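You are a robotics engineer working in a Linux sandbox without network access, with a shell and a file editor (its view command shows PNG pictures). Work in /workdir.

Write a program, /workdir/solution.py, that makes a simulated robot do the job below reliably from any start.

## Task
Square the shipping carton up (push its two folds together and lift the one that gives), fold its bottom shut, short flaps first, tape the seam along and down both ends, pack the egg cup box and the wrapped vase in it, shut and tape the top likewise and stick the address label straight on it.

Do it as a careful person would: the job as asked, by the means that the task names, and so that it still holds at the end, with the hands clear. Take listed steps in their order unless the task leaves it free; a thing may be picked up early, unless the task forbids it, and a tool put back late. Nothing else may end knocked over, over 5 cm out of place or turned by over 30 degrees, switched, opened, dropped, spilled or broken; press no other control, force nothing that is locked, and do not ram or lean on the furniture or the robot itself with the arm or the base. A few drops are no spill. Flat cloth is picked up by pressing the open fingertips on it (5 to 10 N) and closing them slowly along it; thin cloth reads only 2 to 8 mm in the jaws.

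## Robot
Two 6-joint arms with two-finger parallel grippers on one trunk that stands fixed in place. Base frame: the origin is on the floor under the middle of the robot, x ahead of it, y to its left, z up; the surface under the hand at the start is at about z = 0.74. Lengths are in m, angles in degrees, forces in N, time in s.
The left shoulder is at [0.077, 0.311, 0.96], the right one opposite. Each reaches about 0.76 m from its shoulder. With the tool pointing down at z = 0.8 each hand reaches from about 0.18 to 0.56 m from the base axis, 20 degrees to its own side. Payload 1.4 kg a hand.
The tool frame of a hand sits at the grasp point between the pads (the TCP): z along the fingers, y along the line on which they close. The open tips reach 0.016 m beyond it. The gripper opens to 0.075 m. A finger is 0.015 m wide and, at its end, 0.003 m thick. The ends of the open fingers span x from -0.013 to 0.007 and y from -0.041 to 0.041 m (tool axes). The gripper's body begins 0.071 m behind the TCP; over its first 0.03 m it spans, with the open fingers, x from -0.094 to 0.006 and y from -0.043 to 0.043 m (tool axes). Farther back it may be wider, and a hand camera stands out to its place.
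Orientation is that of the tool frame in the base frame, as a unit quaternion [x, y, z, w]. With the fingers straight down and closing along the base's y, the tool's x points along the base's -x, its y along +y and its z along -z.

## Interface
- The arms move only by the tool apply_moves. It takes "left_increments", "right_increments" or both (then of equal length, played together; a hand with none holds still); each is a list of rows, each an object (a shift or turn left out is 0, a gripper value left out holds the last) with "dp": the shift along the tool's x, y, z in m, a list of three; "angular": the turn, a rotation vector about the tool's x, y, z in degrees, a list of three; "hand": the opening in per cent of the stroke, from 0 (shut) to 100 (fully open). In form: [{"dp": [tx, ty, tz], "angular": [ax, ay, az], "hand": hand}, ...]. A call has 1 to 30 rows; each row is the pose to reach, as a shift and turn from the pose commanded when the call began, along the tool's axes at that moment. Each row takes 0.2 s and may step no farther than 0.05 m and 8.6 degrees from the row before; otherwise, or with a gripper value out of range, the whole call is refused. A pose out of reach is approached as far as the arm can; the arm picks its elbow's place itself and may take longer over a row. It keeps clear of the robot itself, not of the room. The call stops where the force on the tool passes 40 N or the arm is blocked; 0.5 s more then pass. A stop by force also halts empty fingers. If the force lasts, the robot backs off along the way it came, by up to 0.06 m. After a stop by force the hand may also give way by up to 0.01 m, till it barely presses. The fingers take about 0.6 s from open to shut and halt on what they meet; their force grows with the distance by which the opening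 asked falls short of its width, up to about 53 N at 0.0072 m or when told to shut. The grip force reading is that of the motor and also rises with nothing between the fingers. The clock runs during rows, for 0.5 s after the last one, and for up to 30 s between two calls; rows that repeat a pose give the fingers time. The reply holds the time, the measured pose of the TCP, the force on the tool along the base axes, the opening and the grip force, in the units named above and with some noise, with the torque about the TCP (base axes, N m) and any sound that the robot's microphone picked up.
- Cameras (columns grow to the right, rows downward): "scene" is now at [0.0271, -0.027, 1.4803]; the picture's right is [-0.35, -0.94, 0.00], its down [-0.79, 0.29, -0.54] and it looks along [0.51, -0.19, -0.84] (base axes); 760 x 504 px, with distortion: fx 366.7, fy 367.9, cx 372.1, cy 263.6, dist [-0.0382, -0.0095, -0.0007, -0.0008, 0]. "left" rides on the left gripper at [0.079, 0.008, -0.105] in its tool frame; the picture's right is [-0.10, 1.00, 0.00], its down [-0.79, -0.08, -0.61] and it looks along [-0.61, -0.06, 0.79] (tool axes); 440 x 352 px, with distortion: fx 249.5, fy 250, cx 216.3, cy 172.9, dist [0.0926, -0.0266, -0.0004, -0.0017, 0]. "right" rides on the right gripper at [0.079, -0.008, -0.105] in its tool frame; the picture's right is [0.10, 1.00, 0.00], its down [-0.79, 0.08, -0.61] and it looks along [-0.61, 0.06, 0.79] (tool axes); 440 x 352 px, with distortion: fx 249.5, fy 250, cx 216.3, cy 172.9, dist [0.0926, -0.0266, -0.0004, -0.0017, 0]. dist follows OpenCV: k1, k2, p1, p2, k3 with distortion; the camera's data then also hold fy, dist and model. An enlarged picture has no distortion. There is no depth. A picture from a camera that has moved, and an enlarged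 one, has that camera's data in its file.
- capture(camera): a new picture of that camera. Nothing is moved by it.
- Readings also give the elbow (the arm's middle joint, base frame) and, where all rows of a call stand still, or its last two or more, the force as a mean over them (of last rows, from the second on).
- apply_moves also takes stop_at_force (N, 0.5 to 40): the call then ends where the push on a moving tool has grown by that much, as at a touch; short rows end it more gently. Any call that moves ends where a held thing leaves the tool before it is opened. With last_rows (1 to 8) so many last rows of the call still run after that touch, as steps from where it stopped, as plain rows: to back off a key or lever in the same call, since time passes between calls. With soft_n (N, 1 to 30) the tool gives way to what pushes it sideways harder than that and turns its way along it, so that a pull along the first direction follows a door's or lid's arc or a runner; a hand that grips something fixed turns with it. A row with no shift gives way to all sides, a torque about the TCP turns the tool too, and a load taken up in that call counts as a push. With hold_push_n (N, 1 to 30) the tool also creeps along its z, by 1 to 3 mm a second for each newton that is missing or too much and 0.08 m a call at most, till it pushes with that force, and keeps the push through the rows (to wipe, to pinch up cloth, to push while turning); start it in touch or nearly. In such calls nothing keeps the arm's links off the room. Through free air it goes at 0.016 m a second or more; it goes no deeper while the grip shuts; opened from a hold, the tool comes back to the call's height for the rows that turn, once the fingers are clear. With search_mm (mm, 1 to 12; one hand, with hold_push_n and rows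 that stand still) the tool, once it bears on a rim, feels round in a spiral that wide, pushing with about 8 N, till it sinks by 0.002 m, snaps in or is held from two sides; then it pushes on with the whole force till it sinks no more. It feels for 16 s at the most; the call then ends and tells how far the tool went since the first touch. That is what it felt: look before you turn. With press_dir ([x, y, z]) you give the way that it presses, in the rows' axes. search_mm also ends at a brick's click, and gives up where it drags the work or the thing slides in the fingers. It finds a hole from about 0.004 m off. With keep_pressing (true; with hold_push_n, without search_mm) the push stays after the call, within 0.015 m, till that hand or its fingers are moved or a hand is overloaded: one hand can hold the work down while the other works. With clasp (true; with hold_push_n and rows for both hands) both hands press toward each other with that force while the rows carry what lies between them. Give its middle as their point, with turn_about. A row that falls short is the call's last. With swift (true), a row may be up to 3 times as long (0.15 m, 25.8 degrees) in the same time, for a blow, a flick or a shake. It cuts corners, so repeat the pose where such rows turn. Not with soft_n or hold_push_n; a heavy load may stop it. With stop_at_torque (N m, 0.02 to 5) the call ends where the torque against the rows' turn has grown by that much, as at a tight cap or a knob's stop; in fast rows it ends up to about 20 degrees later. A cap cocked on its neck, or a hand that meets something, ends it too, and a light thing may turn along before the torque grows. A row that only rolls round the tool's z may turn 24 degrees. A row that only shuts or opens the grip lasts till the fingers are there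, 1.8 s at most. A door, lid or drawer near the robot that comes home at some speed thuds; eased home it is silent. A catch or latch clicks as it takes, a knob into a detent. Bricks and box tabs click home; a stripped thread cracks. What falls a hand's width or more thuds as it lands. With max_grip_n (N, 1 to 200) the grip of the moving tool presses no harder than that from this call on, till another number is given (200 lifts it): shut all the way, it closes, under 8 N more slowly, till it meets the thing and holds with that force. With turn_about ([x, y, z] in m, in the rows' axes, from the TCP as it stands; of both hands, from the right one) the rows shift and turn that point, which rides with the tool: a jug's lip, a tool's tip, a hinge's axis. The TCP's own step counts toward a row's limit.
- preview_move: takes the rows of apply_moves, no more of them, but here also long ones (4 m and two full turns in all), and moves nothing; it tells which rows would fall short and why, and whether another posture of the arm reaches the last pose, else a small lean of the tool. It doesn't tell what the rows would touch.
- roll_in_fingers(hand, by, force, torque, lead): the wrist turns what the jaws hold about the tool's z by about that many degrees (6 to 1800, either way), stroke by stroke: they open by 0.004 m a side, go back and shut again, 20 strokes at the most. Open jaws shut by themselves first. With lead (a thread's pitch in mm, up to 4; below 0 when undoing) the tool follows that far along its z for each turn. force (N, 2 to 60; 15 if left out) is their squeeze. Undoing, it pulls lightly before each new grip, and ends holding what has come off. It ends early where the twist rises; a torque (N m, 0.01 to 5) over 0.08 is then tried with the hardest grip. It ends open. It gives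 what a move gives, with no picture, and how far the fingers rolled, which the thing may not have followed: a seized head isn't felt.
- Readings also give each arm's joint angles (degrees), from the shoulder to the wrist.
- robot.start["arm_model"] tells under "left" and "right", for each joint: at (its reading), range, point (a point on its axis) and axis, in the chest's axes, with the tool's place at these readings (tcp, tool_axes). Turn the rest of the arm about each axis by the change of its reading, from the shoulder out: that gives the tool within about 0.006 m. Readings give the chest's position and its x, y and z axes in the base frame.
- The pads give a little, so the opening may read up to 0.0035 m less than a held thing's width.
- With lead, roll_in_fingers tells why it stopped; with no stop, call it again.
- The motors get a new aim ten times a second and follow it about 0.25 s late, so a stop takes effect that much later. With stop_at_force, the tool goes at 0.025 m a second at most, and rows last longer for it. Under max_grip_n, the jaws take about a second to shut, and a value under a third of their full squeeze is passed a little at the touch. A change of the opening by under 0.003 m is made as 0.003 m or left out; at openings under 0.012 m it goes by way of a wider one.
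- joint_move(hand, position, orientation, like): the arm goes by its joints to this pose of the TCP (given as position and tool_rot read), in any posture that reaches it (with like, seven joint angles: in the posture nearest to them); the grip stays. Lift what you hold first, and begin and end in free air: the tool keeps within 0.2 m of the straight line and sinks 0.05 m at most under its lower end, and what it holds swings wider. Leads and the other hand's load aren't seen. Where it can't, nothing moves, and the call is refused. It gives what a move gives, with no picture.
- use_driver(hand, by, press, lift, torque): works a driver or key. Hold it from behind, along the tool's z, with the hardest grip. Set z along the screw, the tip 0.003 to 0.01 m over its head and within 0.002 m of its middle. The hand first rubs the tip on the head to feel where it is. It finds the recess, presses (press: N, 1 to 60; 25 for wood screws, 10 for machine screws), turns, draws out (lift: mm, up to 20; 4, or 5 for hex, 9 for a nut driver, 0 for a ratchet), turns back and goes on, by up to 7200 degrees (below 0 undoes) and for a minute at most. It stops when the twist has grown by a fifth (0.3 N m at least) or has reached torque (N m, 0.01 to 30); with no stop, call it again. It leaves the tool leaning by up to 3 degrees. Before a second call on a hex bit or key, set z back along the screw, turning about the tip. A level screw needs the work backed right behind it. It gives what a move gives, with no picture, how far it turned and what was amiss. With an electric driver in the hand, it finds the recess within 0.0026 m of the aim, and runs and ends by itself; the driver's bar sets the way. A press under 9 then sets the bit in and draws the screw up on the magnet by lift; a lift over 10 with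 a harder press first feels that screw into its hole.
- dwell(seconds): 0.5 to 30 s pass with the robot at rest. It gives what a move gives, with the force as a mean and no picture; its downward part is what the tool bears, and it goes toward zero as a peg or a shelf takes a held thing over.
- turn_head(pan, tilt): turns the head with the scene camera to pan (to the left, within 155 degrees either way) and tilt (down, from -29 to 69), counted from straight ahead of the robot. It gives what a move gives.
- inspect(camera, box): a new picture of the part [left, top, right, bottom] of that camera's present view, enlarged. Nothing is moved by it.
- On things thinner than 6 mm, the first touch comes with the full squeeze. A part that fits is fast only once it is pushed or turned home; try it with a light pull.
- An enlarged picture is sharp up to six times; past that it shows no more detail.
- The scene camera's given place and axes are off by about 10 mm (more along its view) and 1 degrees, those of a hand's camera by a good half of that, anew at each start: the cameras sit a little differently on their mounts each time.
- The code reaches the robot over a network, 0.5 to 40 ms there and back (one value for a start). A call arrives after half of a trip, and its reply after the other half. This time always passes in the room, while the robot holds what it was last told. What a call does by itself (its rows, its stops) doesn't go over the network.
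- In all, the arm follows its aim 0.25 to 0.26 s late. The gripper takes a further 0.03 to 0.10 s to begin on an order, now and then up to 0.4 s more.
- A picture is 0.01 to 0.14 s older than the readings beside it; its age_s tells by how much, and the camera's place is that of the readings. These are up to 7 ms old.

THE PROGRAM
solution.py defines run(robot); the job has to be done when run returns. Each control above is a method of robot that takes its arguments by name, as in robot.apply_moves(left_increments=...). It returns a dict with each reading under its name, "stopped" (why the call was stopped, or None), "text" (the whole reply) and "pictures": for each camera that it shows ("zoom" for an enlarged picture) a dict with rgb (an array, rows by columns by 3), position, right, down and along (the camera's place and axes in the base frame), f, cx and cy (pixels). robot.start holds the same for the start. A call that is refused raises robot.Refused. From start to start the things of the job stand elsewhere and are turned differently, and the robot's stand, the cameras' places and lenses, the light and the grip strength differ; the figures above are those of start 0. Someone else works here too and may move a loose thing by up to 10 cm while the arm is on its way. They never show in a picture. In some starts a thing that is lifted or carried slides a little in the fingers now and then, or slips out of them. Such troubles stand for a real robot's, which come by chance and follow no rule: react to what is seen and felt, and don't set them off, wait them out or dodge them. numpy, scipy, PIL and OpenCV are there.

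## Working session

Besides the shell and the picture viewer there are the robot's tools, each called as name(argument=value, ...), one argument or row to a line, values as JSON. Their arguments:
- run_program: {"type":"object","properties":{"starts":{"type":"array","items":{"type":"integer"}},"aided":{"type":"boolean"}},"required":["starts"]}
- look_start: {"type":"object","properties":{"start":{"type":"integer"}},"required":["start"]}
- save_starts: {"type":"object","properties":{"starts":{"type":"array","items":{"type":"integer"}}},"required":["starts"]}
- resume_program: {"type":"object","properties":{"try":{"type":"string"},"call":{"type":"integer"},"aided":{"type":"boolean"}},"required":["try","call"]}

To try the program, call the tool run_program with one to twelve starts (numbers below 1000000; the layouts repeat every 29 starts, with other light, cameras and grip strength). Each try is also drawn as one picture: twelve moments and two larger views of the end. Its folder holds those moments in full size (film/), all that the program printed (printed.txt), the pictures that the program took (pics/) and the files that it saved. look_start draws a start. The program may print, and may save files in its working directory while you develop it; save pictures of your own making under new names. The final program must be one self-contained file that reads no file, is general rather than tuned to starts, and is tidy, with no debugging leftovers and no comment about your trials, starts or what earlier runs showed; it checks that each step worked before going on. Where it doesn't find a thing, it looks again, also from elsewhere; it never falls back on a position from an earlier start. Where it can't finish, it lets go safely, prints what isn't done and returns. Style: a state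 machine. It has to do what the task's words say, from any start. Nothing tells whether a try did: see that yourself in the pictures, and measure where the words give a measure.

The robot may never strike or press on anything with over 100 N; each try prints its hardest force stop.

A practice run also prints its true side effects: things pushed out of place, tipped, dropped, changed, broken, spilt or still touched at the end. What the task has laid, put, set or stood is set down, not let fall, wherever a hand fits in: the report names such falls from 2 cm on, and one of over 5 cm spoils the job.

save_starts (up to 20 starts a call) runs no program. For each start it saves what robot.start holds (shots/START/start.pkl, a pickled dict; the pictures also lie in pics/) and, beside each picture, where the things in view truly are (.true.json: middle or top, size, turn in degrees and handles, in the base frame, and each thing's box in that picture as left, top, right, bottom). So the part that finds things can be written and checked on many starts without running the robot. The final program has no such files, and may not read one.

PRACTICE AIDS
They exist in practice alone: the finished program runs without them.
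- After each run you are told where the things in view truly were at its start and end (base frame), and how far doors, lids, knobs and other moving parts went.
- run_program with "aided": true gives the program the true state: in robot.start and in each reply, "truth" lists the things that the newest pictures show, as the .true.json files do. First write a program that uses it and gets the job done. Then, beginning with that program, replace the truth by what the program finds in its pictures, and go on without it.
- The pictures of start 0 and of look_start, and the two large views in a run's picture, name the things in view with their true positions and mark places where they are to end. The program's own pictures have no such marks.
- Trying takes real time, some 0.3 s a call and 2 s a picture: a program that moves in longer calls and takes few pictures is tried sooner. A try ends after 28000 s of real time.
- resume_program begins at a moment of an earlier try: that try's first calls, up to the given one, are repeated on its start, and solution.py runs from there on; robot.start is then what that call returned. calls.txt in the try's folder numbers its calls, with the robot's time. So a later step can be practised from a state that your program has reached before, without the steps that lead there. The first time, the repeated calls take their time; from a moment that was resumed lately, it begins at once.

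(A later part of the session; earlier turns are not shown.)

```bash
cd /workdir/dev; cat lib.py
```

```text
import numpy as np, json, pickle, os, time
from scipy.spatial.transform import Rotation as Rot
np.set_printoptions(precision=4,suppress=True,linewidth=170)
X,Y,Z=np.eye(3)
TABLE=0.74
def unit(v):
    v=np.asarray(v,float); return v/np.linalg.norm(v)
def rot(axis,deg):
    a=unit(axis); t=np.radians(deg)
    K=np.array([[0,-a[2],a[1]],[a[2],0,-a[0]],[-a[1],a[0],0]])
    return np.eye(3)+np.sin(t)*K+(1-np.cos(t))*K@K
def rotvec(R): return np.degrees(Rot.from_matrix(R).as_rotvec())
def frame(z,y=None,x=None):
    z=unit(z)
    if y is not None:
        y=unit(np.asarray(y,float)-z*(z@y)); return np.column_stack([np.cross(y,z),y,z])
    x=unit(np.asarray(x,float)-z*(z@x)); return np.column_stack([x,np.cross(z,x),z])
def heading(deg): return np.array([np.cos(np.radians(deg)),np.sin(np.radians(deg)),0.])
def aim(az,down,roll=0):
    "tool z at azimuth az, pitched down; roll 0: jaws level, camera below/behind"
    return rot(Z,az)@rot(Y,down)@rot(X,roll)@np.array([[0,0,1.],[0,1,0],[-1,0,0]])
def wrap(a): return (a+180)%360-180
LO=np.array([-148,-88,2,-88,2,-118.]); HI=np.array([173,118,175,88,178,118.])
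class Kin:
    "q: base yaw (ccw), shoulder, elbow, pitch, wrist yaw (ccw, 0 straight), roll"
    lo=np.array([-140,-88,2,-88,-88,-118.]); hi=np.array([140,118,175,88,88,118.])
    U,F,FO,WL,TL,TO,SO=0.264,0.245,0.06,0.074,0.1664,0.044,0.02
    def __init__(s,hand):
        s.sg=1 if hand=='left' else -1
        s.base=np.array([0.06,0.3*s.sg,0.96]); s.lo=s.lo.copy(); s.hi=s.hi.copy()
        if s.sg>0: s.lo[0]=-69
        else: s.hi[0]=69
    def from_reading(s,j):
        return np.array([-s.sg*j[0],j[1],j[3],j[4],s.sg*(j[5]-90),-s.sg*j[6]])
    def chain(s,q):
        R=rot(Z,q[0]); sh=s.base+R@[s.SO,0,0]
        R=R@rot(Y,q[1]); el=sh+R@[0,0,s.U]
        R=R@rot(Y,q[2]-90); w1=el+R@[s.F,0,s.FO]
        R=R@rot(Y,q[3]); w2=w1+R@[s.WL,0,0]; up=R[:,2]
        R=R@rot(Z,q[4])@rot(X,q[5]); p=w2+R@[s.TL,0,-s.TO]
        return p,R@np.array([[0,0,1.],[0,1,0],[-1,0,0]]),(sh,el,w1,w2,up)
    def fk(s,q): return s.chain(q)[:2]
    def ik(s,p,R):
        w=p-s.TL*R[:,2]-s.TO*R[:,0]-s.base
        q0=np.degrees(np.arctan2(w[1],w[0])); M=rot(Z,-q0)@R
        z=M[:,2]; q4=np.degrees(np.arcsin(np.clip(z[1],-1,1))); pit=np.degrees(np.arctan2(-z[2],z[0]))
        if pit<-120: pit+=360
        y=rot(Z,-q4)@rot(Y,-pit)@M[:,1]; q5=np.degrees(np.arctan2(y[2],y[1]))
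        a=np.hypot(w[0],w[1])-s.SO-s.WL*np.cos(np.radians(pit)); b=w[2]+s.WL*np.sin(np.radians(pit))
        d=np.hypot(a,b); f=np.hypot(s.F,s.FO)
        c=(d*d-s.U**2-f*f)/(2*s.U*f)
        if abs(c)>1: return None
        e=np.arccos(c)
        q1=np.degrees(np.arctan2(a,b)-np.arctan2(f*np.sin(e),s.U+f*c)); q2=np.degrees(e+np.arctan2(s.FO,s.F))
        return np.array([q0,q1,q2,pit-(q1+q2-90),q4,q5])
    def margin(s,p,R):
        q=s.ik(p,R)
        if q is None: return -90.
        lo=s.lo.copy(); lo[2]=25
        return float(min((q-lo).min(),(s.hi-q).min()))

STIFF=np.radians([80,80,80,10,10,10.])
FRICTION=np.array([0.2,1.0,0.7,0.8,0.75,0.75])
TCP=np.zeros(3); TIP=np.array([0,0,0.016])
class Goal:
    "tool point `at` to p, tool axes R, pushing there with force push"
    def __init__(s,p=None,R=None,grip=None,push=(0,0,0),at=TCP):
        s.p=None if p is None else np.array(p,float); s.R=R; s.grip=grip; s.push=None if push is None else np.array(push,float); s.at=np.array(at,float)
class Hand(Kin):
    def __init__(s,name):
        super().__init__(name); s.name=name; s.grip=100.; s.weight=0.; s.com=np.zeros(3); s.way=np.zeros(6); s.bias=np.zeros(6); s.wrench=np.zeros(6)
    def read(s,r):
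        n=s.name
        s.p=np.array(r[n+'_position']); s.R=Rot.from_quat(r[n+'_tool_rot']).as_matrix()
        s.force=np.array(r[n+'_ft_force']); s.torque=np.array(r[n+'_wrist_torque']); s.width=r[n+'_width']
        s.q=s.from_reading(r[n+'_joint angles']); s.gf=r[n+'_grasp_force']
    def sync(s):
        s.cp,s.cR=s.p.copy(),s.R.copy(); s.wp,s.wR=s.p.copy(),s.R.copy(); s.wrench=np.zeros(6); s.way=np.zeros(6); s.bias=np.zeros(6)
    def at(s,pt): return s.p+s.R@pt
    def aimed(s,pt): return s.wp+s.wR@pt
    def jac(s,q):
        p,R,(sh,el,w1,w2,up)=s.chain(q); side=rot(Z,q[0])@Y
        ax=np.array([Z,side,side,side,up,R[:,2]]); pt=np.array([s.base,sh,el,w1,w2,w2])
        return np.vstack([np.cross(ax,p-pt).T,ax.T])
    def offset(s,q,R,wrench):
        lift=s.weight*Z
        return s.jac(q).T@(wrench+np.r_[lift,np.cross(R@s.com,lift)])/STIFF
    def observe(s,gain=0.8,bearing=False):
        "split the joints' lag into friction and load, and start the next move from where they are"
        lag=s.ik(s.cp,s.cR)-s.q-s.offset(s.q,s.R,s.wrench); step=s.q-getattr(s,'before',s.q)
        if not getattr(s,'short',False): step=np.where(np.abs(s.way)>0.99,s.way,0)
        change=np.where(np.abs(step)>0.3,gain*(lag-FRICTION*np.sign(step)-s.bias),np.clip(s.bias,lag-FRICTION,lag+FRICTION)-s.bias)
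        if bearing and np.abs(s.wrench).max()>0:
            give=s.jac(s.q).T@s.wrench/STIFF; extra=give*((give*STIFF)@change)/((give*STIFF)@give); change=change-extra; lag=lag-extra
        s.bias=s.bias+change
        s.way=np.clip((lag-s.bias)/FRICTION,-1,1); s.origin=s.q; s.before=s.q; s.short=True
    def felt(s):
        "force and torque that the tool exerts, from how far the joints trail"
        tau=STIFF*(s.ik(s.cp,s.cR)-s.q-FRICTION*s.way-s.offset(s.q,s.R,np.zeros(6)))
        return np.linalg.solve(s.jac(s.q).T,tau)
def slerp(A,B,t): return Rot.from_rotvec(Rot.from_matrix(B@A.T).as_rotvec()*t).as_matrix()@A
def angle(A,B): return float(np.linalg.norm(rotvec(A@B.T)))
class Bot:
    def __init__(s,robot,state=None):
        s.r=robot; s.L=Hand('left'); s.R=Hand('right'); s.n=0; s.truth={}; s.mem={}
        if state is None:
            s.take(robot.start); s.L.sync(); s.R.sync()
        else:
            s.__dict__.update(pickle.load(open(state,'rb'))); s.take(robot.start)
    def save(s,name):
        pickle.dump({k:v for k,v in s.__dict__.items() if k not in('r','last')},open(f'{name}.state','wb')); print('CHECKPOINT',name,'call',s.n)
    def take(s,r):
        s.last=r
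        if 'left_position' in r: s.L.read(r); s.R.read(r); s.t=r['time_s']
        for line in r.get('text','').splitlines():
            if 'heard' in line and line.replace('rip','').strip(' ,')[-1]!=':': print('  ~',s.n,line[:200])
        for t in r.get('truth') or []: s.truth[t['name']]=t
        return r
    def call(s,name,**k):
        s.n+=1
        return s.take(getattr(s.r,name)(**k))
    def move(s,*legs,speed=0.15,turn=35,swing=False,**opt):
        "legs: dicts hand -> Goal, played one after the other"
        hands=[h for h in(s.L,s.R) if any(h in leg for leg in legs)]
        rows={h:[] for h in hands}
        for leg in legs:
            spans={}; n=1
            for h in hands:
                g=leg.get(h) or Goal(push=None)
                R1=h.wR if g.R is None else g.R; a0=h.aimed(g.at); a1=a0 if g.p is None else g.p; p1=a1-R1@g.at
                w1=h.wrench if g.push is None else np.r_[g.push,np.cross(R1@g.at,g.push)]
                q0,q1=h.ik(h.wp,h.wR),h.ik(p1,R1)
                if q1 is None: raise RuntimeError('unreachable %s %s'%(h.name,p1))
                n=max(n,np.linalg.norm(p1-h.wp)/(0.2*speed),np.linalg.norm(a1-a0)/(0.2*speed),angle(R1,h.wR)/(0.2*turn),np.abs(w1-h.wrench)[:3].max()/4)
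                if swing: n=max(n,np.abs(q1-q0).max()/(0.2*turn))
                spans[h]=(g,R1,a0,a1,p1,w1,q0,q1)
            n=int(np.ceil(n-1e-6))
            for h,(g,R1,a0,a1,p1,w1,q0,q1) in spans.items():
                last=q0 if getattr(h,'origin',None) is None else h.origin; h.origin=None
                for i in range(1,n+1):
                    t=i/n
                    if swing: q=q0+(q1-q0)*t; R=h.fk(q)[1]
                    else:
                        R=slerp(h.wR,R1,t); q=h.ik(a0+(a1-a0)*t-R@g.at,R)
                        if q is None: raise RuntimeError('unreachable on the way %s'%h.name)
                    h.way=np.clip(h.way+(q-last)/0.4,-1,1); last=q
                    qc=q+h.offset(q,R,h.wrench+(w1-h.wrench)*t)+FRICTION*h.way+h.bias
                    lo=h.lo+1; lo[2]=20
                    if (qc<lo).any() or (qc>h.hi-1).any(): s.warn=getattr(s,'warn',0)+1; s.warn%12==1 and print('!! limit',h.name,np.round(qc))
                    rows[h].append((np.clip(qc,lo,h.hi-1),g.grip))
                h.wp,h.wR,h.wrench=p1,R1,w1
        return s.send(rows,**opt)
    def send(s,rows,**opt):
        hands=list(rows); prev={h:h.ik(h.cp,h.cR) for h in hands}; poses={h:[] for h in hands}
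        for i in range(len(rows[hands[0]])):
            k=1
            for h in hands:
                (pa,Ra),(pb,Rb)=h.fk(prev[h]),h.fk(rows[h][i][0])
                k=max(k,int(np.ceil(max(np.linalg.norm(pb-pa)/0.046,angle(Ra,Rb)/8))))
            for h in hands:
                q,grip=rows[h][i]
                poses[h]+=[(*h.fk(prev[h]+(q-prev[h])*j/k),grip) for j in range(1,k+1)]; prev[h]=q
        for i in range(0,len(poses[hands[0]]),30):
            k={}
            for h in hands:
                inc=k[h.name+'_increments']=[]
                for p,R,grip in poses[h][i:i+30]:
                    inc.append({'dp':(h.cR.T@(p-h.cp)).tolist(),'angular':rotvec(h.cR.T@R).tolist()})
                    if grip is not None: inc[-1]['hand']=h.grip=float(grip)
            for h in hands: h.before=h.q
            r=s.call('apply_moves',**k,**opt)
            for h in hands: h.short=len(poses[h])-i<=6
            for h in hands: h.cp,h.cR=poses[h][i:i+30][-1][:2]
            if r['stopped']:
                print('STOP',r['stopped'])
                for h in hands: h.sync()
                return False
        return True
    def go(s,h,*a,speed=0.15,turn=35,swing=False,opt={},**k): return s.move({h:Goal(*a,**k)},speed=speed,turn=turn,swing=swing,**opt)
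    def fly(s,h,*a,**k): return s.go(h,*a,speed=0.22,turn=40,swing=True,**k)
    def jaws(s,h,g,**opt): return s.move({h:Goal(grip=g,push=None)},**opt)
    def settle(s,*hands,n=3,tol=0.003):
        for i in range(n):
            off=[h for h in hands if np.linalg.norm(h.wp-h.p)>tol or angle(h.wR,h.R)>1.5]
            if not off: break
            for h in off: h.observe()
            s.move({h:Goal(push=None) for h in off})
    def pic(s,cam): return s.call('capture',camera=cam)['pictures'][cam]
    def zoom(s,cam,P,size,ref):
        d=np.array(P)-ref['position']; z=d@ref['along']; H,W=ref['shape']
        u,v=ref['cx']+ref['f']*(d@ref['right'])/z,ref['cy']+ref['f']*(d@ref['down'])/z
        w=min(size*ref['f']/z,W); hh=w*H/W
        u=np.clip(u,w/2,W-w/2); v=np.clip(v,hh/2,H-hh/2)
        return s.call('inspect',camera=cam,box=[int(u-w/2),int(v-hh/2),int(u+w/2),int(v+hh/2)])['pictures']['zoom']
    def head(s,pan,tilt):
        s.call('turn_head',pan=pan,tilt=tilt); p=s.pic('scene'); s.ref={k:v for k,v in p.items() if k!='rgb'}; s.ref['shape']=p['rgb'].shape[:2]; return p
    def look(s,P,size=0.5): return s.zoom('scene',P,size,s.ref)
    def show(s,*hs,tag=''):
        for h in hs: print(f'[{s.n}]{tag} {h.name[0]}',np.round(h.p,3),'d',np.round((h.p-h.wp)*1000).astype(int),np.round(rotvec(h.R@h.wR.T)).astype(int),'F',h.force,'w',h.width)
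def _snap(s,name,P,size=0.5):
    import cv2
    p=s.look(P,size); cv2.imwrite(f's{s.n:03d}_{name}.png',p['rgb'][:,:,::-1]); return p
def _hsnap(s,name,cam):
    import cv2
    p=s.pic(cam); cv2.imwrite(f's{s.n:03d}_{name}.png',p['rgb'][::-1,::-1,::-1]); return p
def _tr(s,n):
    t=s.truth.get(n); return None if t is None else {k:t[k] for k in('centre','yaw','tilt','foot_top_z','handles','size') if k in t}
def _angles(s):
    return ' '.join(n.replace('shipping carton ','').replace(' flap','').replace('bottom','B').replace('top','T')+'=%d'%t['now'] for n,t in sorted(s.truth.items()) if 'now' in t and any(k in n for k in s.mem.get('watch',('bottom','left wall'))))
Bot.snap=_snap; Bot.hsnap=_hsnap; Bot.tr=_tr; Bot.angles=_angles

def steep(h,p,roll=0,az=None,most=90,room=12,at=TIP):
    "steepest tool pose with joint room at point p"
    p=np.array(p,float); d=p-h.base; a=np.degrees(np.arctan2(d[1],d[0])) if az is None else az
    for down in range(most,0,-3):
        R=aim(a,down,roll)
        if h.margin(p-R@at,R)>=room: return R
    raise RuntimeError('no pose')
def _hzoom(s,name,cam,P,size):
    import cv2
    p=s.pic(cam); ref={k:v for k,v in p.items() if k!='rgb'}; ref['shape']=p['rgb'].shape[:2]
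    p=s.zoom(cam,P,size,ref); cv2.imwrite(f's{s.n:03d}_{name}.png',p['rgb'][::-1,::-1,::-1]); return p
Bot.hzoom=_hzoom
def _track(s,*legs,gain=0.8,tol=0.005,tries=1,each=None,bearing=False,**k):
    "play the legs one call each, taking up what the joints trail"
    for leg in legs:
        for i in range(tries):
            for h in leg: h.observe(gain,bearing)
            if not s.move(leg,**k): return False
            if all(np.linalg.norm(h.at(g.at)-h.aimed(g.at))<tol for h,g in leg.items()): break
        if each: each()
    return True
Bot.track=_track
def _pushing(h):
    "force at the tip that explains the joints' lag"
    J=h.jac(h.q); r=h.R@TIP; Jt=J[:3]+np.cross(J[3:].T,r).T
    lag=h.ik(h.cp,h.cR)-h.q-h.offset(h.q,h.R,np.zeros(6))-FRICTION*h.way
    return np.linalg.lstsq(Jt.T/STIFF[:,None],lag,rcond=None)[0]
Hand.pushing=_pushing
def _preview(s,h,*poses):
    inc=[{'dp':(h.cR.T@(p-h.cp)).tolist(),'angular':rotvec(h.cR.T@R).tolist()} for p,R in poses]
    return s.r.preview_move(**{h.name+'_increments':inc})
Bot.preview=_preview
```

```bash
cd /workdir/dev; cat steps0.py
```

```text
from lib import *
def carton(b):
    t=b.truth['shipping carton']; return np.array(t['centre']),t['yaw']
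def shift_item(b,name,to,yaw_to):
    L=b.L; t=b.truth[name]; c=np.array(t['centre'])
    def pose(p,yaw):
        best=None
        for lean in range(-50,51,5):
            for sg in(1,-1):
                y=sg*heading(yaw+90); R=frame(rot(y,lean)@-Z,y=y); m=min(L.margin(p,R),L.margin(p+0.08*Z,R))
                if m>10 and (best is None or abs(lean)<best[0]): best=(abs(lean),R)
        return best[1]
    R=pose(c,t['yaw'])
    b.fly(L,c+0.09*Z,R,100); b.go(L,c+0.004*Z); b.show(L); b.jaws(L,0,max_grip_n=20); b.show(L)
    if not b.go(L,c+0.08*Z) or L.width<0.03 and L.gf>0 and not getattr(b,"dry",0):
        b.jaws(L,100); b.go(L,c+0.12*Z); b.go(L,[0.35,0.4,0.95]); b.look(c,0.5); return shift_item(b,name,to,yaw_to)
    R2=rot(Z,yaw_to)@R
    b.go(L,np.r_[to,c[2]+0.08],R2); b.go(L,np.r_[to,c[2]+0.002],speed=0.08); b.jaws(L,100,max_grip_n=200); b.go(L,np.r_[to,c[2]+0.09])
def gun_frame(b):
    t=b.truth['red tape gun']; u=-heading(t['yaw']); v=np.cross(Z,u)
    return np.array(t['centre'])-0.035*u-0.009*v,u,v
def fetch_gun(b,lean=42,at=0.1,deep=0.012):
    R=b.R; o,u,v=gun_frame(b)
    M=frame(-Z*np.cos(np.radians(lean))+v*np.sin(np.radians(lean)),x=-u); p=o+at*u+0.026*v+deep*M[:,2]
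    b.mem['gun_home']=(p,M)
    b.fly(R,p-0.1*M[:,2]+0.03*Z,M,70); b.go(R,p-0.04*M[:,2]+0.005*Z); b.settle(R); b.go(R,p,speed=0.05); b.show(R)
    b.jaws(R,0,max_grip_n=200); b.show(R)
    R.weight=3.7; R.com=np.array([at-0.012,-0.018,0.005])
    b.go(R,p+0.08*Z-0.08*M[:,2],speed=0.08); b.show(R)
    b.mem['roller']=np.array([at+0.106,0.035,-deep])
def gun_pose(az,alpha):
    "tool axes with the gun plane upright, tool pointing along az, handle leaning toward travel"
    return aim(az,0,-alpha)
def tube(b):
    "fold A, ex, ey, opening angle of a tube lying on its front wall"
    t=b.truth['shipping carton']; ex=heading(t['yaw']); A=np.array(t['centre'])-0.1*ex; A[2]=TABLE
    return A,ex,np.cross(Z,ex),b.truth['shipping carton left wall']['now'],t['yaw']
def sin(a): return np.sin(np.radians(a))
def cos(a): return np.cos(np.radians(a))
def overfold(b,top=122,log=True):
    L,R=b.L,b.R; A,ex,ey,th0,yaw=tube(b); B=A+0.202*ex+0.002*Z
    ML=rot(ey,-58)@aim(yaw+90,62,0); MR=rot(ey,8)@aim(yaw+90,52,0)
    FACE=np.array([-0.003,0.010,-0.014]); EDGE=np.array([-0.003,0.003,0.016])
    def push(th,gap=0,k=1):
        w=cos(th)*ex+sin(th)*Z; r=0.143 if th<77 else 0.113
        d=unit(0.2*ex+r*w); tau=min(0.4,0.009*(th-th0)+0.05); F=-k*d*tau/(r*np.linalg.norm(np.cross(w,d)))
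        return Goal(B+r*w+gap*ex,MR,0,push=F,at=FACE if th<77 else EDGE)
    g=push(th0,0.03,0)
    b.move({L:Goal(A-0.04*ex+0.1*Z,ML,0,at=EDGE),R:Goal(g.p+0.08*Z,MR,0,at=FACE)},swing=True,speed=0.22,turn=40)
    b.move({L:Goal(A-0.015*ex+0.015*Z,at=EDGE),R:g}); b.settle(L,R)
    b.go(L,A-0.012*ex,at=EDGE,speed=0.03); b.go(L,at=EDGE,push=-8*Z)
    def rep(th):
        if log: b.snap(f'o{th}',A+0.08*ex+0.05*Z,0.55); print(th,tube(b)[3],tube(b)[0],b.truth['shipping carton']['tilt'],R.force,R.at(EDGE)-R.aimed(EDGE))
    B=B-0.012*ex
    b.move({R:push(th0)},speed=0.05); rep(int(th0))
    b.move(*[{R:push(t)} for t in range(int(th0)+10,96,10)],speed=0.08); rep(90)
    b.move(*[{R:push(t)} for t in(100,110,top)],speed=0.08); rep(top)
    b.move(*[{R:push(t,0,f)} for t,f in((105,0.6),(90,0.3),(78,0))],{R:push(78,0.05,0),L:Goal(A-0.06*ex+0.03*Z,at=EDGE)},speed=0.08)
    b.go(L,A-0.14*ex+0.2*Z,aim(0,70),at=EDGE,swing=True); rep(0)
def shove(b,to):
    L=b.L; A,ex,ey,th0,yaw=tube(b); M=rot(ey,-15)@aim(-90,90,0); to=np.r_[to,TABLE]; turn=rot(Z,-90-yaw)
    M=rot(Z,yaw+90)@aim(-90,60,180)
    b.fly(L,A-0.05*ex+0.1*Z,M,100,at=TIP); b.go(L,A-0.02*ex+0.018*Z,at=TIP); b.go(L,A+0.01*ex+0.018*Z,at=TIP,speed=0.06)
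    b.go(L,to+0.008*(turn@ex)+0.018*Z,turn@M,at=TIP,speed=0.08); b.go(L,to+0.05*Y+0.05*Z,at=TIP)
def vfold(b,top=137,hold=20):
    L,R=b.L,b.R; A,ex,ey,th0,yaw=tube(b); B=A+0.202*ex+0.002*Z
    ML=rot(ey,-58)@aim(yaw+90,62,0); EDGE=np.array([-0.003,0.003,0.016]); half=0.022
    def push(th,gap=0,k=1):
        w=cos(th)*ex+sin(th)*Z; C=B+0.142*w; be=th/2; d=-cos(be)*ex-sin(be)*Z
        fd=-unit(0.2*ex+0.14*w) if th<100 else -cos(fb:=min(88,42+1.5*(th-100)))*ex-sin(fb)*Z
        tau=min(0.45,0.009*(th-th0)+0.05); F=k*fd*tau/(0.14*np.linalg.norm(np.cross(w,fd)))
        return Goal(C+(half*cos(be)/sin(be)-gap)*d,rot(ey,90-be)@aim(yaw+90,78,0),2*half/0.075*100,push=F,at=TIP)
    g=push(th0,0.06,0)
    b.move({L:Goal(A-0.04*ex+0.06*Z,ML,0,at=EDGE),R:Goal(g.p+0.05*Z,g.R,g.grip,at=TIP)},swing=True,speed=0.22,turn=40)
    b.move({L:Goal(A-0.015*ex+0.015*Z,at=EDGE),R:g}); b.settle(L,R)
    b.go(L,A-0.012*ex,at=EDGE,speed=0.03); b.go(L,at=EDGE,push=-8*Z)
    def rep(th):
        b.snap(f'v{th}',A+0.08*ex+0.05*Z,0.55); print(th,tube(b)[3],tube(b)[0],b.truth['shipping carton']['tilt'],R.force,R.at(TIP)-R.aimed(TIP))
    B=B-0.012*ex
    b.move({R:push(th0)},speed=0.05); rep(int(th0))
    b.move(*[{R:push(t)} for t in np.linspace(th0,118,6)[1:]],speed=0.08); rep(118)
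    b.move({R:push(126),L:Goal(A-0.014*ex+0.004*Z,at=EDGE)},{R:push(132),L:Goal(A-0.08*ex+0.01*Z,at=EDGE)},{R:push(top),L:Goal(A-0.14*ex+0.03*Z,at=EDGE)},speed=0.1)
    b.go(R,push=-20*Z-1.5*ex,at=TIP); [b.call("dwell",seconds=min(30,hold-t)) for t in range(0,hold,30)]
    rep(top)
    b.move(*[{R:push(t,0,f)} for t,f in((132,0.6),(120,0.3),(105,0))],{R:push(95,0.06,0)},speed=0.08); rep(0)
def turn_box(b,c,yaw,far,to,yaw_to,g=24,f=9,dbg=True):
    "pinch the short walls at c, `far` before the edge that stays down; roll the near end up; set down over `to`"
    L,R=b.L,b.R; c=np.array(c,float); h0=c[2]-TABLE; to=np.r_[to,TABLE+far]
    def leg(c,yaw,pitch,gap=0,f=0):
        ex=heading(yaw); u=cos(pitch)*np.cross(Z,ex)-sin(pitch)*Z; out={}
        for h,n in((L,ex),(R,-ex)):
            out[h]=Goal(c-(0.105+gap)*n,frame(sin(g)*u+cos(g)*n,x=-u),0,push=f*n+(f>0)*0.3*Z,at=TIP)
        return out
    b.move(leg(c+0.1*Z,yaw,50,0.04),swing=True,speed=0.22,turn=40); b.move(leg(c,yaw,35,0.03)); b.settle(L,R)
    b.move(leg(c,yaw,35),leg(c,yaw,35,0,f),speed=0.04); b.show(L,R)
    r=np.hypot(far,h0); a0=np.degrees(np.arctan2(h0,far))
    for part in((10,20,30,45),(60,75,90)):
        b.move(*[leg(np.r_[(c+(to-c)*a/90)[:2],TABLE+r*sin(a0+a)+0.004],yaw+(yaw_to-yaw)*a/90,35+a*0.92,0,f) for a in part],speed=0.08,turn=25)
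        if dbg: b.show(L,R); b.snap('turn',to,0.7); print(b.tr('shipping carton'))
    b.move(leg(to-0.003*Z,yaw_to,118,0,f),leg(to,yaw_to,118),leg(to,yaw_to,118,0.03),speed=0.04); b.move(leg(to+0.03*Z,yaw_to,80,0.08))
    b.snap('down',to,0.7); print(b.tr('shipping carton'),b.angles())
def stand_up(b,to=(0.42,0.0),dbg=True):
    R=b.R; A,ex,ey,th,yaw=tube(b); top=A+(0.1+0.14*cos(th))*ex+(0.14*sin(th)+0.0035)*Z
    p0=top-0.105*ey+0.018*ex; p1=np.array([to[0]+0.071,to[1]-0.018,0]); M0=aim(yaw+90+50,0,-90)
    def pose(a,bend,dz=0):
        t=a/90; y=yaw+(-90-yaw)*t; p=p0+(p1-p0)*t; p[2]=TABLE+np.hypot(0.228,0.143)*sin(32.1+a)+dz
        return Goal(p,rot(-heading(y),a+bend)@rot(Z,y-yaw)@M0)
    g=pose(0,22,0.006); back=-0.06*ey+0.018*Z
    b.go(b.L,[0.35,0.35,0.95],aim(0,70),swing=True)
    b.fly(R,g.p+back+0.06*ex+0.04*Z,rot(-ex,12)@g.R,60); b.go(R,g.p+0.75*back+0.03*ex,rot(-ex,8)@g.R); b.settle(R); b.go(R,g.p,g.R,speed=0.06); b.settle(R); b.show(R)
    b.jaws(R,0,max_grip_n=25); b.show(R); b.snap('pinch',top,0.6); R.weight=0.6
    for part in((10,20,30,45),(60,75,90)):
        b.move(*[{R:pose(a,max(12,22-a/3))} for a in part],speed=0.08,turn=25)
        if dbg: b.show(R); b.snap('turn',top,0.7); print(b.tr('shipping carton'))
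    R.weight=0; b.move({R:pose(90,0,-0.003)},speed=0.04); b.jaws(R,50,max_grip_n=200); b.go(R,R.wp-0.07*R.wR[:,2]); b.go(R,[0.35,-0.25,1.0],aim(0,60),swing=True)
    b.snap('down',top,0.7); print(b.tr('shipping carton'),b.angles())
def box(b):
    "centre of a standing carton on the table, long axis pointing right"
    if getattr(b,'dry',0) and 'expect' in b.mem:
        x,y,yaw,top=b.mem['expect']; return np.array([x,y,TABLE]),heading(yaw),heading(yaw+90),top,yaw
    l,r=(np.array(b.truth[f'shipping carton {s} wall']['centre']) for s in('left','right'))
    ex=unit((r-l)*[1,1,0]); ex=ex if ex[1]<0 else -ex; c=(l+r)/2; top=c[2]+0.055; c[2]=TABLE
    return c,ex,np.cross(Z,ex),top,np.degrees(np.arctan2(ex[1],ex[0]))
def short_flaps(b,last=150,hold=15,r=0.045):
    L,R=b.L,b.R; c,ex,ey,top,yaw=box(b)
    def leg(ph,f=0,gap=0,dz=0):
        out={}; pitch=np.interp(ph,[0,90,130],[40,55,60])
        for h,n,off in((L,ex,-0.004),(R,-ex,0.004)):
            w=sin(ph)*n+cos(ph)*Z; d=cos(ph)*n-sin(ph)*Z; p=c-0.1*n+off*ey; p[2]=top+dz
            M=frame((cos(pitch)*n-sin(pitch)*Z)*cos(14)+ey*sin(14),x=-sin(pitch)*n-cos(pitch)*Z)
            out[h]=Goal(p+r*w-(0.004+gap)*d,M,0,push=f*d,at=[0.003,0,0.016])
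        return out
    def rep(t): b.snap(t,c+0.15*Z,0.55); print(t,b.angles(),box(b)[0]); b.show(L,R); print(L.pushing(),R.pushing())
    b.move(leg(0,0,0.05,0.04),swing=True,speed=0.22,turn=40); b.move(leg(0,0,0.02)); b.settle(L,R)
    b.move(leg(0),speed=0.04)
    b.track(leg(10,1),leg(20,1.5),leg(30,2),leg(45,2),speed=0.04); rep('s45')
    b.track(leg(60,2.5),leg(75,3),leg(90,3),speed=0.04); rep('s90')
    b.track(leg(105,3),leg(120,3.5),leg(135,4),speed=0.04); rep('s135')
    b.track(leg(last,4.5),leg(last,4.5),speed=0.04); rep('slast'); b.call('dwell',seconds=hold); rep('sheld')
    L.bias*=0; R.bias*=0
    b.move(leg(130,2),leg(110,1),leg(90,0),leg(70,0,0.02),leg(30,0,0.05,0.04),speed=0.08); rep('sfree')
def long_flaps(b,hold=10):
    L,R=b.L,b.R; c,ex,ey,top,yaw=box(b)
    def on(x,z,f=0):
        out={}; ph=max(0,np.degrees(np.arctan2(x,z)))
        for h,n,az,s,thick in((L,-ey,yaw,0.004,0.005*cos(ph)),(R,ey,yaw+180-30,0,0)):
            p=c+(x-0.075-thick)*n+s*ex; p[2]=top+0.003+z
            out[h]=Goal(p,aim(az,35),0,push=f*(cos(ph)*n-sin(ph)*Z),at=TIP)
        return out
    def rep(t='l'):
        b.snap(t,c+0.15*Z,0.55); c2,e2,n2,_,y2=box(b); print(t,b.angles(),c2,round(y2),'tilt',b.truth['shipping carton']['tilt'],*[np.round([(h.at(TIP)-c2)@n2,h.at(TIP)[2]-top],3) for h in(L,R)],L.pushing().round(1),R.pushing().round(1))
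    L.bias*=0; R.bias*=0
    b.move(on(-0.03,0.09),speed=0.15,turn=40); b.move(on(-0.025,0.046)); b.settle(L,R)
    b.track(on(-0.01,0.046),on(0,0.046),speed=0.04)
    arc=[(0.008,0.046,3),(0.02,0.045,5),(0.032,0.041,5.5),(0.043,0.032,5.5),(0.05,0.022,5.5),(0.053,0.011,5.5),(0.053,0.002,6)]
    b.track(*[on(*k) for k in arc],speed=0.04,tries=2,each=rep)
    b.move(on(0.053,0,8)); rep()
    b.call('dwell',seconds=hold)
    L.bias*=0; R.bias*=0
    b.move(*[on(*k) for k in((0.05,0.012,2),(0.045,0.03,0),(0.035,0.07))],speed=0.08); b.move({L:Goal(L.wp-0.13*ex+0.02*Z),R:Goal(R.wp+0.15*ex+0.03*Z)}); rep('lfree')
def roller_in_hand(b):
    R=b.R; t=b.truth['red tape gun']; c=R.R.T@(np.array(t['centre'])-R.p); h=R.R.T@(np.array(t['handles'][0])-R.p)
    u=unit((h-c)*[1,0,1]); return c-0.141*u+0.052*Y,u,c,h
def hold_seam(b,at,f=14,first=True):
    L=b.L; c,ex,ey,top,yaw=b.mem['box']; p=c+at*ex; p[2]=top+0.004; M=aim(yaw,50)
    if first:
        b.go(L,p+0.07*Z-0.03*ex,M,60,at=TIP); b.go(L,p+0.04*Z,at=TIP); b.settle(L)
    b.go(L,p+0.02*Z,at=TIP,speed=0.05); b.go(L,p,at=TIP,push=-f*Z,speed=0.04)
def taper(b):
    "goal maker: roller centre at (s along ex, z over the top), lean, push (toward travel, down)"
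    c,ex,ey,top,yaw=b.mem['box']; rl,u=b.mem['roller'],b.mem['u']; G=frame(np.cross(-u,Y),y=Y)
    def at(s,z,alpha=0,ft=0,fd=0,side=0):
        p=c+s*ex+side*ey; p[2]=top+0.001+z
        return Goal(p,gun_pose(yaw+90,alpha)@G.T,push=-ft*ex-fd*Z,at=rl)
    def where():
        d=b.R.at(rl)-c; return np.round([d@ex,d[2]+TABLE-top,d@ey],3),np.round(rotvec(b.R.R@b.R.wR.T))
    return at,where
```

```bash
cd /workdir/dev; cat steps1.py steps2.py
```

```text
from steps0 import *
def pose(b):
    "centre, ex, ey, yaw of a standing carton; ex points to the far or right end"
    if getattr(b,'dry',0) and 'expect' in b.mem:
        x,y,yaw,top=b.mem['expect']; return np.array([x,y,TABLE]),heading(yaw),heading(yaw+90),top,yaw
    l,r=(np.array(b.truth[f'shipping carton {s} wall']['centre']) for s in('left','right'))
    ex=unit((r-l)*[1,1,0]); ex=ex if ex@heading(-55)>0 else -ex; c=(l+r)/2; top=c[2]+0.055; c[2]=TABLE
    return c,ex,np.cross(Z,ex),top,np.degrees(np.arctan2(ex[1],ex[0]))
def park(b,*hs):
    b.move({h:Goal([0.33,0.36*h.sg,1.0],aim(-10*h.sg,55)) for h in hs},swing=True,speed=0.22,turn=40)
def swivel(b,to,yaw_to):
    L=b.L; c,ex,ey,top,yaw=pose(b); to=np.r_[to,TABLE]
    def on(t,dz=0,grip=None):
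        y=yaw+(yaw_to-yaw)*t; p=c+(to-c)*t+0.0715*heading(y+90)-0.03*heading(y); p[2]=top+0.05+dz
        return {L:Goal(p,aim(y,45),grip)}
    b.move(on(0,0.07,70),swing=True,speed=0.22,turn=40); b.settle(L); b.track(on(0),speed=0.08); b.settle(L)
    b.jaws(L,0,max_grip_n=20); b.show(L)
    b.move(*[on(t) for t in(0.25,0.5,0.75,1)],speed=0.08,turn=25); b.settle(L)
    b.jaws(L,60,max_grip_n=200); b.move(on(1,0.07)); b.mem['expect']=(*to[:2],yaw_to,top)
def long_flaps(b,hold=10,dbg=True):
    L,R=b.L,b.R; c,ex,ey,top,yaw=pose(b)
    def on(x,z,f=0):
        out={}; ph=max(0,np.degrees(np.arctan2(x,z)))
        for h,n in((L,-ey),(R,ey)):
            p=c+(x-0.075-0.002*cos(ph))*n; p[2]=top+0.003+z
            out[h]=Goal(p,aim(yaw-48*h.sg,35),0,push=f*(cos(ph)*n-sin(ph)*Z),at=TIP)
        return out
    def rep(t='l'):
        if not dbg: return
        b.snap(t,c+0.15*Z,0.55); c2,e2,n2,_,y2=pose(b); print(t,b.angles(),c2[:2],round(y2),'tilt',b.truth['shipping carton']['tilt'],*[np.round([(h.at(TIP)-c2)@n2,h.at(TIP)[2]-top],3) for h in(L,R)],L.pushing().round(1),R.pushing().round(1))
    L.bias*=0; R.bias*=0
    b.move(on(-0.04,0.10),speed=0.2,turn=40,swing=True); b.move(on(-0.025,0.046)); b.settle(L,R)
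    b.track(on(-0.01,0.046),on(0,0.046),speed=0.04)
    arc=[(0.008,0.046,3),(0.02,0.045,5),(0.032,0.040,5.5),(0.041,0.031,5.5),(0.047,0.021,5.5),(0.049,0.011,5.5),(0.049,0.002,6)]
    b.track(*[on(*k) for k in arc],speed=0.04,tries=2,each=rep)
    b.move(on(0.049,0,8)); rep()
    b.call('dwell',seconds=hold)
    L.bias*=0; R.bias*=0
    b.move(*[on(*k) for k in((0.046,0.012,2),(0.04,0.03,0),(0.02,0.06),(-0.04,0.09))],speed=0.08); park(b,L,R); rep('lfree')
def hold(b,s,M,grip,side=0,f=14):
    L=b.L; c,ex,ey,top,yaw=b.mem['box']; p=c+s*ex+side*ey; p[2]=top+0.003
    b.move({L:Goal(p+0.075*Z,M,grip,at=TIP)},speed=0.15); b.settle(L)
    b.go(L,p+0.04*Z,at=TIP); b.settle(L); b.go(L,p+0.015*Z,at=TIP,speed=0.05); b.go(L,p,at=TIP,push=-f*Z,speed=0.04)
def unhold(b):
    L=b.L; b.go(L,at=TIP); b.go(L,L.wp+0.04*Z); L.bias*=0
def tape_start(b,rep):
    L,R=b.L,b.R; c,ex,ey,top,yaw=b.mem['box']; at,where=taper(b); W=0.1155
    b.move({R:at(0.15,0.04)},swing=True,speed=0.15); b.settle(R); b.track({R:at(0.14,-0.055)},speed=0.08); b.settle(R); rep('before')
    b.move({R:at(W,-0.055)},{R:at(W,-0.055,0,5)},speed=0.03); rep('wall')
    b.track({R:at(W,-0.03,0,5)},{R:at(W,-0.008,0,5)},speed=0.03,bearing=True); rep('up')
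    b.move({R:at(W,0.002,0,4.5)},{R:at(0.112,0.01,0,3)},{R:at(0.1,0.0125,0,1,0.5)},{R:at(0.09,0.0125,0,0,3)},{R:at(0.085,0.0125,0,0,7)},speed=0.03); rep('over')
    b.track(*[{R:at(s,0.0125,0,0,7)} for s in(0.06,0.035,0.015)],speed=0.04,bearing=True); rep('half')
def tape_end(b,rep):
    L,R=b.L,b.R; c,ex,ey,top,yaw=b.mem['box']; at,where=taper(b); W=0.1155
    unhold(b); b.go(L,c+0.2*ey+0.04*ex+(top-TABLE+0.06)*Z,aim(-65,40),0,at=TIP)
    b.track(*[{R:at(s,0.0125,a,0,7)} for s,a in((-0.01,12),(-0.035,25),(-0.06,38),(-0.085,50))],speed=0.04,turn=20,bearing=True); rep('roll')
    hold(b,0.055,aim(-65,40),0,0.01); rep('held')
def tape_down(b,rep,al=52):
    L,R=b.L,b.R; c,ex,ey,top,yaw=b.mem['box']; at,where=taper(b)
    s,z0,_=where()[0]; z=z0
    b.move({R:at(s,z0,al,0,4)})
    while z>z0-0.009 and s>-0.16:
        s-=0.006; b.track({R:at(s,z0,al,0,4)},speed=0.03,bearing=True); z=where()[0][1]
    s=where()[0][0]; rep('drop')
    b.move({R:at(s-0.003,z0-0.02,al,0,2)},{R:at(s-0.003,z0-0.03,al,-1,1)},speed=0.03); rep('below')
    b.move({R:at(s-0.003,z0-0.033,al,-4.5)},speed=0.03); rep('turned'); s,z,_=where()[0]
    if z>z0-0.02: print('climbed'); return
    b.track(*[{R:at(s,k,al+3,-5)} for k in np.linspace(z,z0-0.075,3)[1:]],speed=0.03,bearing=True); rep('down'); b.mem['end']=where()[0]
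def taping_report(b):
    R=b.R; c,ex,ey,top,yaw=b.mem['box']; at,where=taper(b)
    def rep(t):
        b.snap(t,c+0.16*Z,0.5); d=R.at(roller_in_hand(b)[0])-c; c2=pose(b)
        print(t,*where(),'true',np.round([d@ex,d[2]+TABLE-top,d@ey],3),R.pushing().round(1),c2[0][:2],round(c2[4]))
    return rep
def cut(b,rep):
    L,R=b.L,b.R; at,where=taper(b); s,z,_=b.mem['end']; keep=R.bias.copy()
    for a in(46,39,32,25):
        b.track({R:at(s,z,a,-5)},speed=0.03,turn=15,bearing=True)
        if 'snap' in b.last.get('text',''): break
    print('cut at',a); R.bias=keep
    b.move({R:at(s,z,a)},{R:at(s-0.04,z+0.01,a)},speed=0.04); unhold(b); b.go(L,L.wp+0.15*Y+0.04*Z); park(b,L)
    b.move({R:at(s-0.04,0.06,20)},speed=0.1)
def gun_home(b):
    R=b.R; p,M=b.mem['gun_home']; R.bias*=0
    b.fly(R,[0.45,-0.3,1.1],gun_pose(30,0)); b.fly(R,p+0.08*Z-0.06*M[:,2],M); b.settle(R); b.snap('carry',p,0.5)
    b.go(R,p+0.06*Z,speed=0.04); b.show(R); b.snap('edge',p,0.5); b.jaws(R,0,max_grip_n=8); R.weight=1.5
    b.go(R,p+0.03*Z,speed=0.03); b.show(R); b.snap('edge',p,0.5); R.weight=0; R.bias*=0
    b.go(R,p+0.004*Z,speed=0.03); b.show(R); b.jaws(R,70,max_grip_n=200); b.go(R,p-0.04*M[:,2]+0.02*Z,speed=0.05); b.go(R,p-0.09*M[:,2]+0.06*Z); park(b,R)
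    b.snap('home',p,0.5); print(b.tr('red tape gun'))
def twist(b,to,yaw_to,f=3):
    L,R=b.L,b.R; c,ex,ey,top,yaw=pose(b); to=np.r_[to,TABLE]
    def on(t,dz=0,f=0):
        out={}
        for h in(L,R):
            p=c+(to-c)*t-0.065*h.sg*heading(yaw+(yaw_to-yaw)*t); p[2]=top+dz
            out[h]=Goal(p,aim(-50*h.sg,50),0,push=-f*Z,at=TIP)
        return out
    b.move(on(0,0.05),swing=True,speed=0.22,turn=40); b.settle(L,R); b.move(on(0,0.01),on(0),on(0,0,f),speed=0.04)
    b.track(*[on(t,0,f) for t in(0.2,0.4,0.6,0.8,1,1)],speed=0.06,bearing=True); b.show(L,R)
    L.bias*=0; R.bias*=0; b.move(on(1),on(1,0.06)); b.mem['expect']=(*to[:2],yaw_to,top)
def clasp(c,yaw,pitch,g,gap=0,f=0,b=None,half=0.0745):
    ex,ey=heading(yaw),heading(yaw+90); u=cos(pitch)*ex-sin(pitch)*Z; out={}
    for h,n in((b.L,-ey),(b.R,ey)):
        out[h]=Goal(c-(half+gap)*n,frame(sin(g)*u+cos(g)*n,x=-u),0,push=f*n+(f>0)*0.45*Z,at=TIP)
    return out
def turn_over(b,to=(0.43,0.0),f=9,g=32,dbg=True):
    L,R=b.L,b.R; c,ex,ey,top,yaw=pose(b); to=np.r_[to,TABLE]; h=0.119
    on=lambda p,yaw,pitch,gap=0,f=0:clasp(p,yaw,pitch,g,gap,f,b)
    def rep(t):
        if dbg: b.snap(t,to+0.1*Z,0.55); b.show(L,R); print(t,b.tr('shipping carton'))
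    L.bias*=0; R.bias*=0
    def side(p,yaw,gap=0,f=0): return {k:Goal(p+k.sg*(0.0765+gap)*heading(yaw+90),aim(yaw-58*k.sg,40),0,push=-k.sg*f*heading(yaw+90),at=TIP) for k in(L,R)}
    b.move(side(c+(h+0.1)*Z,yaw,0.05),swing=True,speed=0.22,turn=40); b.move(side(c+h*Z,yaw,0.025)); b.settle(L,R)
    b.move(side(c+h*Z,yaw),side(c+h*Z,yaw,0,3),speed=0.04)
    b.track(*[side(c+(to-c)*t+h*Z,yaw*(1-t),0,3) for t in(0.5,1,1)],speed=0.06,turn=20,bearing=True); rep('swung')
    b.move(side(to+h*Z,0),side(to+h*Z,0,0.025),speed=0.05)
    for h0,h1 in((h,0.1035),(0.1035,0.181-h)):
        L.bias*=0; R.bias*=0
        b.move(on(to+h0*Z,0,30,0.02),turn=40); b.settle(L,R); b.move(on(to+h0*Z,0,30),on(to+h0*Z,0,30,0,f),speed=0.04); rep('clasp')
        r=np.hypot(h0,h1); a0=np.degrees(np.arctan2(h0,h1))
        b.move(*[on(to+(r*sin(a0+a)+0.01)*Z,0,30+a,0,f) for a in(0,15,30,45)],speed=0.06,turn=25); rep('half')
        b.move(*[on(to+(r*sin(a0+a)+0.01)*Z,0,30+a,0,f) for a in(60,75,90)],speed=0.06,turn=25); rep('full')
        b.move(on(to+(h1-0.002)*Z,0,120,0,f),on(to+h1*Z,0,120),on(to+h1*Z,0,120,0.02),speed=0.04)
    b.move(on(to+(h1+0.03)*Z,0,80,0.05),on(to+0.25*Z,0,60,0.08)); park(b,L,R); rep('up'); b.mem['expect']=(*to[:2],0,0.85)
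from steps1 import *
def swing_box(b,to,yaw_to,h=0.119):
    L,R=b.L,b.R; c,ex,ey,top,yaw=pose(b); to=np.r_[to,TABLE]
    def side(t,gap=0,f=0,dz=0):
        y=yaw+(yaw_to-yaw)*t; n=heading(y+90)
        return {k:Goal(c+(to-c)*t+(h+dz)*Z+k.sg*(0.0765+gap)*n,aim(y-58*k.sg,40),0,push=-k.sg*f*n,at=TIP) for k in(L,R)}
    L.bias*=0; R.bias*=0
    b.move(side(0,0.05,0,0.1),swing=True,speed=0.22,turn=40); b.move(side(0,0.025)); b.settle(L,R)
    b.move(side(0),side(0,0,3),speed=0.04)
    b.track(*[side(t,0,3) for t in(0.33,0.66,1,1)],speed=0.06,turn=20,bearing=True)
    b.move(side(1),side(1,0.025),speed=0.05); b.mem['expect']=(*to[:2],yaw_to,top)
def flip(b,f=9.5,g=12,h0=0.106):
    L,R=b.L,b.R; c,ex,ey,top,yaw=pose(b); h1=0.181-h0
    def on(z,a,gap=0,f=0):
        out=clasp(c+z*Z,yaw,50,g,gap,f,b)
        for k,G in out.items(): G.R=frame(G.R[:,2],x=cos(325-a)*ex+sin(325-a)*Z)
        return out
    def rep(t):
        b.snap(t,c+0.1*Z,0.55); print(t,*[((k.at(TIP)-k.aimed(TIP))*1000).round() for k in(L,R)],L.force,R.force,(np.array(b.truth['shipping carton inside']['top'])-(L.at(TIP)+R.at(TIP))/2).round(3),round(np.linalg.norm(L.at(TIP)-R.at(TIP)),4))
    L.bias*=0; R.bias*=0
    b.move(on(h0+0.02,0,0.025),swing=True,turn=40); b.move(on(h0,0,0.015)); b.settle(L,R); b.move(on(h0,0),on(h0,0,0,f),speed=0.04); rep('clasp')
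    b.move(on(0.13,0,0,f),on(0.155,30,0,f),speed=0.06,turn=25); rep('30')
    b.move(on(0.155,90,0,f),speed=0.06,turn=25); rep('90')
    b.move(on(0.15,150,0,f),speed=0.06,turn=25); rep('150')
    b.move(on(0.125,180,0,f),on(h1+0.015,180,0,f),speed=0.06,turn=25); rep('180')
    b.move(on(h1-0.002,180,0,f),on(h1,180),on(h1,180,0.02),speed=0.04); L.bias*=0; R.bias*=0
    b.move(on(h1+0.03,175,0.04),on(0.2,120,0.05)); park(b,L,R); rep('up'); b.mem['expect']=(*c[:2],yaw,0.85)
def pack(b,name,side,lean=11,lam=0):
    L=b.L; c,ex,ey,top,yaw=pose(b); t=b.truth[name]; p=np.array(t['centre']); wide=t['size'][1]; high=t['size'][2]
    a=(t['yaw']+90-20)%180-90+20; M=aim(a,90-lam); up=0.008; p=p+0.015*heading(a)
    L.bias*=0; b.fly(L,p+0.1*Z,M,100); b.go(L,p+0.05*Z); b.settle(L); b.go(L,p+up*Z,speed=0.08); b.settle(L); b.jaws(L,0,max_grip_n=20); b.show(L)
    L.weight=1; b.go(L,p+0.08*Z); b.fly(L,[0.38,0.38,0.98],aim(yaw,90-lam)); M=rot(ex,side*lean)@aim(yaw,90-lam)
    q=c+(0.004+0.088*sin(lam))*ex+side*(0.064-wide/2-0.008)*ey+(0.009+high/2+up+0.005)*Z; z=M[:,2]
    b.fly(L,q+0.195*Z-side*0.022*ey,M); b.settle(L); b.snap('over',c+0.15*Z,0.45); b.hsnap('over','left')
    b.track({L:Goal(q+0.14*Z-side*0.012*ey)},{L:Goal(q+0.08*Z-side*0.004*ey)},speed=0.08); b.settle(L); b.show(L); b.snap('in',c+0.1*Z,0.45)
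    b.go(L,q+0.02*Z,speed=0.04); b.settle(L); b.go(L,q,speed=0.03); b.show(L); b.snap('low',c+0.1*Z,0.45); print(b.tr(name))
    L.weight=0; b.jaws(L,(L.width+0.012)/0.075*100,max_grip_n=200); b.go(L,q+0.06*Z-side*0.006*ey,speed=0.06); b.go(L,q+0.19*Z-side*0.02*ey,speed=0.1); park(b,L)
    b.snap('packed',c+0.1*Z,0.45); print(b.tr(name),pose(b)[0],pose(b)[4],b.angles())
def gun_back(b,dbg=False):
    R=b.R; p,M=b.mem['gun_home']; R.bias*=0; v=unit(M[:,2]*[1,1,0])
    b.fly(R,[0.45,-0.3,1.08],gun_pose(30,0)); b.fly(R,p+0.14*Z-0.07*v,M); b.settle(R); b.go(R,p+0.085*Z-0.04*v,speed=0.06); b.settle(R)
    b.go(R,p+0.062*Z-0.04*v,speed=0.03); b.show(R); R.weight=0; R.bias*=0; b.go(R,push=1*Z); b.jaws(R,0,max_grip_n=6); b.show(R)
    b.go(R,p+0.03*Z-0.015*v,push=0.5*Z,speed=0.03); b.show(R); b.go(R,p,speed=0.03); b.show(R); leave_handle(b,v); park(b,R)
    b.snap('home',p,0.5); print(b.tr('red tape gun'))
def leave_handle(b,v):
    R=b.R; p=R.aimed(lower(0.04))
    b.move(*[{R:Goal(p+0.002*Z,grip=w/0.075*100,at=lower(w))} for w in(0.045,0.055,0.065,0.075)],speed=0.03,max_grip_n=200)
    b.go(R,R.wp-0.025*v+0.008*Z,speed=0.08); b.go(R,R.wp-0.04*v+0.07*Z); b.go(R,R.wp-0.1*v+0.1*Z)
def tape(b):
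    L,R=b.L,b.R; b.mem['box']=c,ex,ey,top,yaw=pose(b); R.bias*=0
    b.snap('gun',[0.55,-0.4,0.75],0.5); fetch_gun(b); b.fly(R,[0.5,-0.25,1.05],gun_pose(40,0)); b.settle(R); b.snap('gun',R.p+0.04*Y-0.1*Z,0.5)
    if not getattr(b,'dry',0): b.mem['roller'],b.mem['u']=roller_in_hand(b)[:2]; assert b.mem['u'][2]<0.1
    print(b.mem['roller'],b.mem['u'])
    hold(b,-0.05,aim(yaw,50),60); b.save('gun')
    rep=taping_report(b); quiet=lambda t:None
    tape_start(b,quiet); rep('half'); tape_end(b,quiet); rep('held'); tape_down(b,quiet); rep('down'); cut(b,rep); gun_back(b)
    b.snap('taped',c+0.05*Z,0.4)
def lower(w): return np.array([0,-w/2,0.016])
def handle_grasp(o,u,v,at,g,lam):
    "where the lower fingertip goes under the handle, and the tool's axes"
    M=frame(cos(lam)*(v*sin(g)-Z*cos(g))+sin(lam)*u,x=-u); p=o+at*u+(0.016+0.014*sin(g))*v
    p[2]=TABLE+0.013-0.014*cos(g)+0.008*abs(sin(lam))
    return p,M
def take_handle(b,p,M,v,force):
    R=b.R; wide=lower(0.075); R.bias*=0
    b.fly(R,p-0.07*v+0.085*Z,M,100,at=wide); b.go(R,p-0.03*v+0.02*Z,at=wide,speed=0.1); b.settle(R)
    b.track(*[{R:Goal(p-d*v+z*Z,at=wide)} for d,z in((0.022,0.004),(0.01,0.001),(0,0))],speed=0.04,tries=2,tol=0.003); b.show(R)
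    b.move(*[{R:Goal(p,grip=w/0.075*100,at=lower(w),push=-3*Z)} for w in(0.066,0.057,0.048,0.042)],speed=0.02); b.show(R)
    b.jaws(R,0,max_grip_n=force); b.show(R)
def best_grasp(b,leans,most):
    R=b.R; o,u,v=gun_frame(b)
    for g in leans:
        for lam in sorted(range(-most,most+1,10),key=abs):
            p,M=handle_grasp(o,u,v,0.095,g,lam); q=R.ik(p-M@lower(0.075),M)
            if q is not None and q[2]>30 and R.margin(p-M@lower(0.075),M)>5: print('grasp',g,lam); return p,M,v
def nudge_gun(b,by=0.05):
    R=b.R; p,M,v=best_grasp(b,range(42,73,3),20); d=unit((R.base-p)*[1,1,0]); take_handle(b,p,M,v,5)
    b.go(R,R.wp+by*d,rot(Z,-10)@M,speed=0.05,push=1.3*d); b.show(R); b.go(R); leave_handle(b,v)
    b.snap('nudged',p,0.4); print(b.tr('red tape gun'))
    if getattr(b,'dry',0): b.truth['red tape gun']['centre']=list(np.array(b.truth['red tape gun']['centre'])+by*d)
def fetch_gun(b):
    R=b.R
    for i in range(3):
        found=best_grasp(b,[42],0)
        if found: break
        nudge_gun(b)
    p,M,v=found; take_handle(b,p,M,v,200); p=R.wp.copy(); b.mem['gun_home']=(p,M)
    b.snap('tight',p,0.45); print(roller_in_hand(b)[:2])
    R.weight=3.7; R.com=np.array([0.085,-0.018,0.005])
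    b.go(R,p+0.07*Z-0.025*v,speed=0.06); b.show(R); b.snap('tight',p,0.45); print(roller_in_hand(b)[:2])
    b.go(R,p+0.15*Z-0.07*v,speed=0.08); b.show(R)
```

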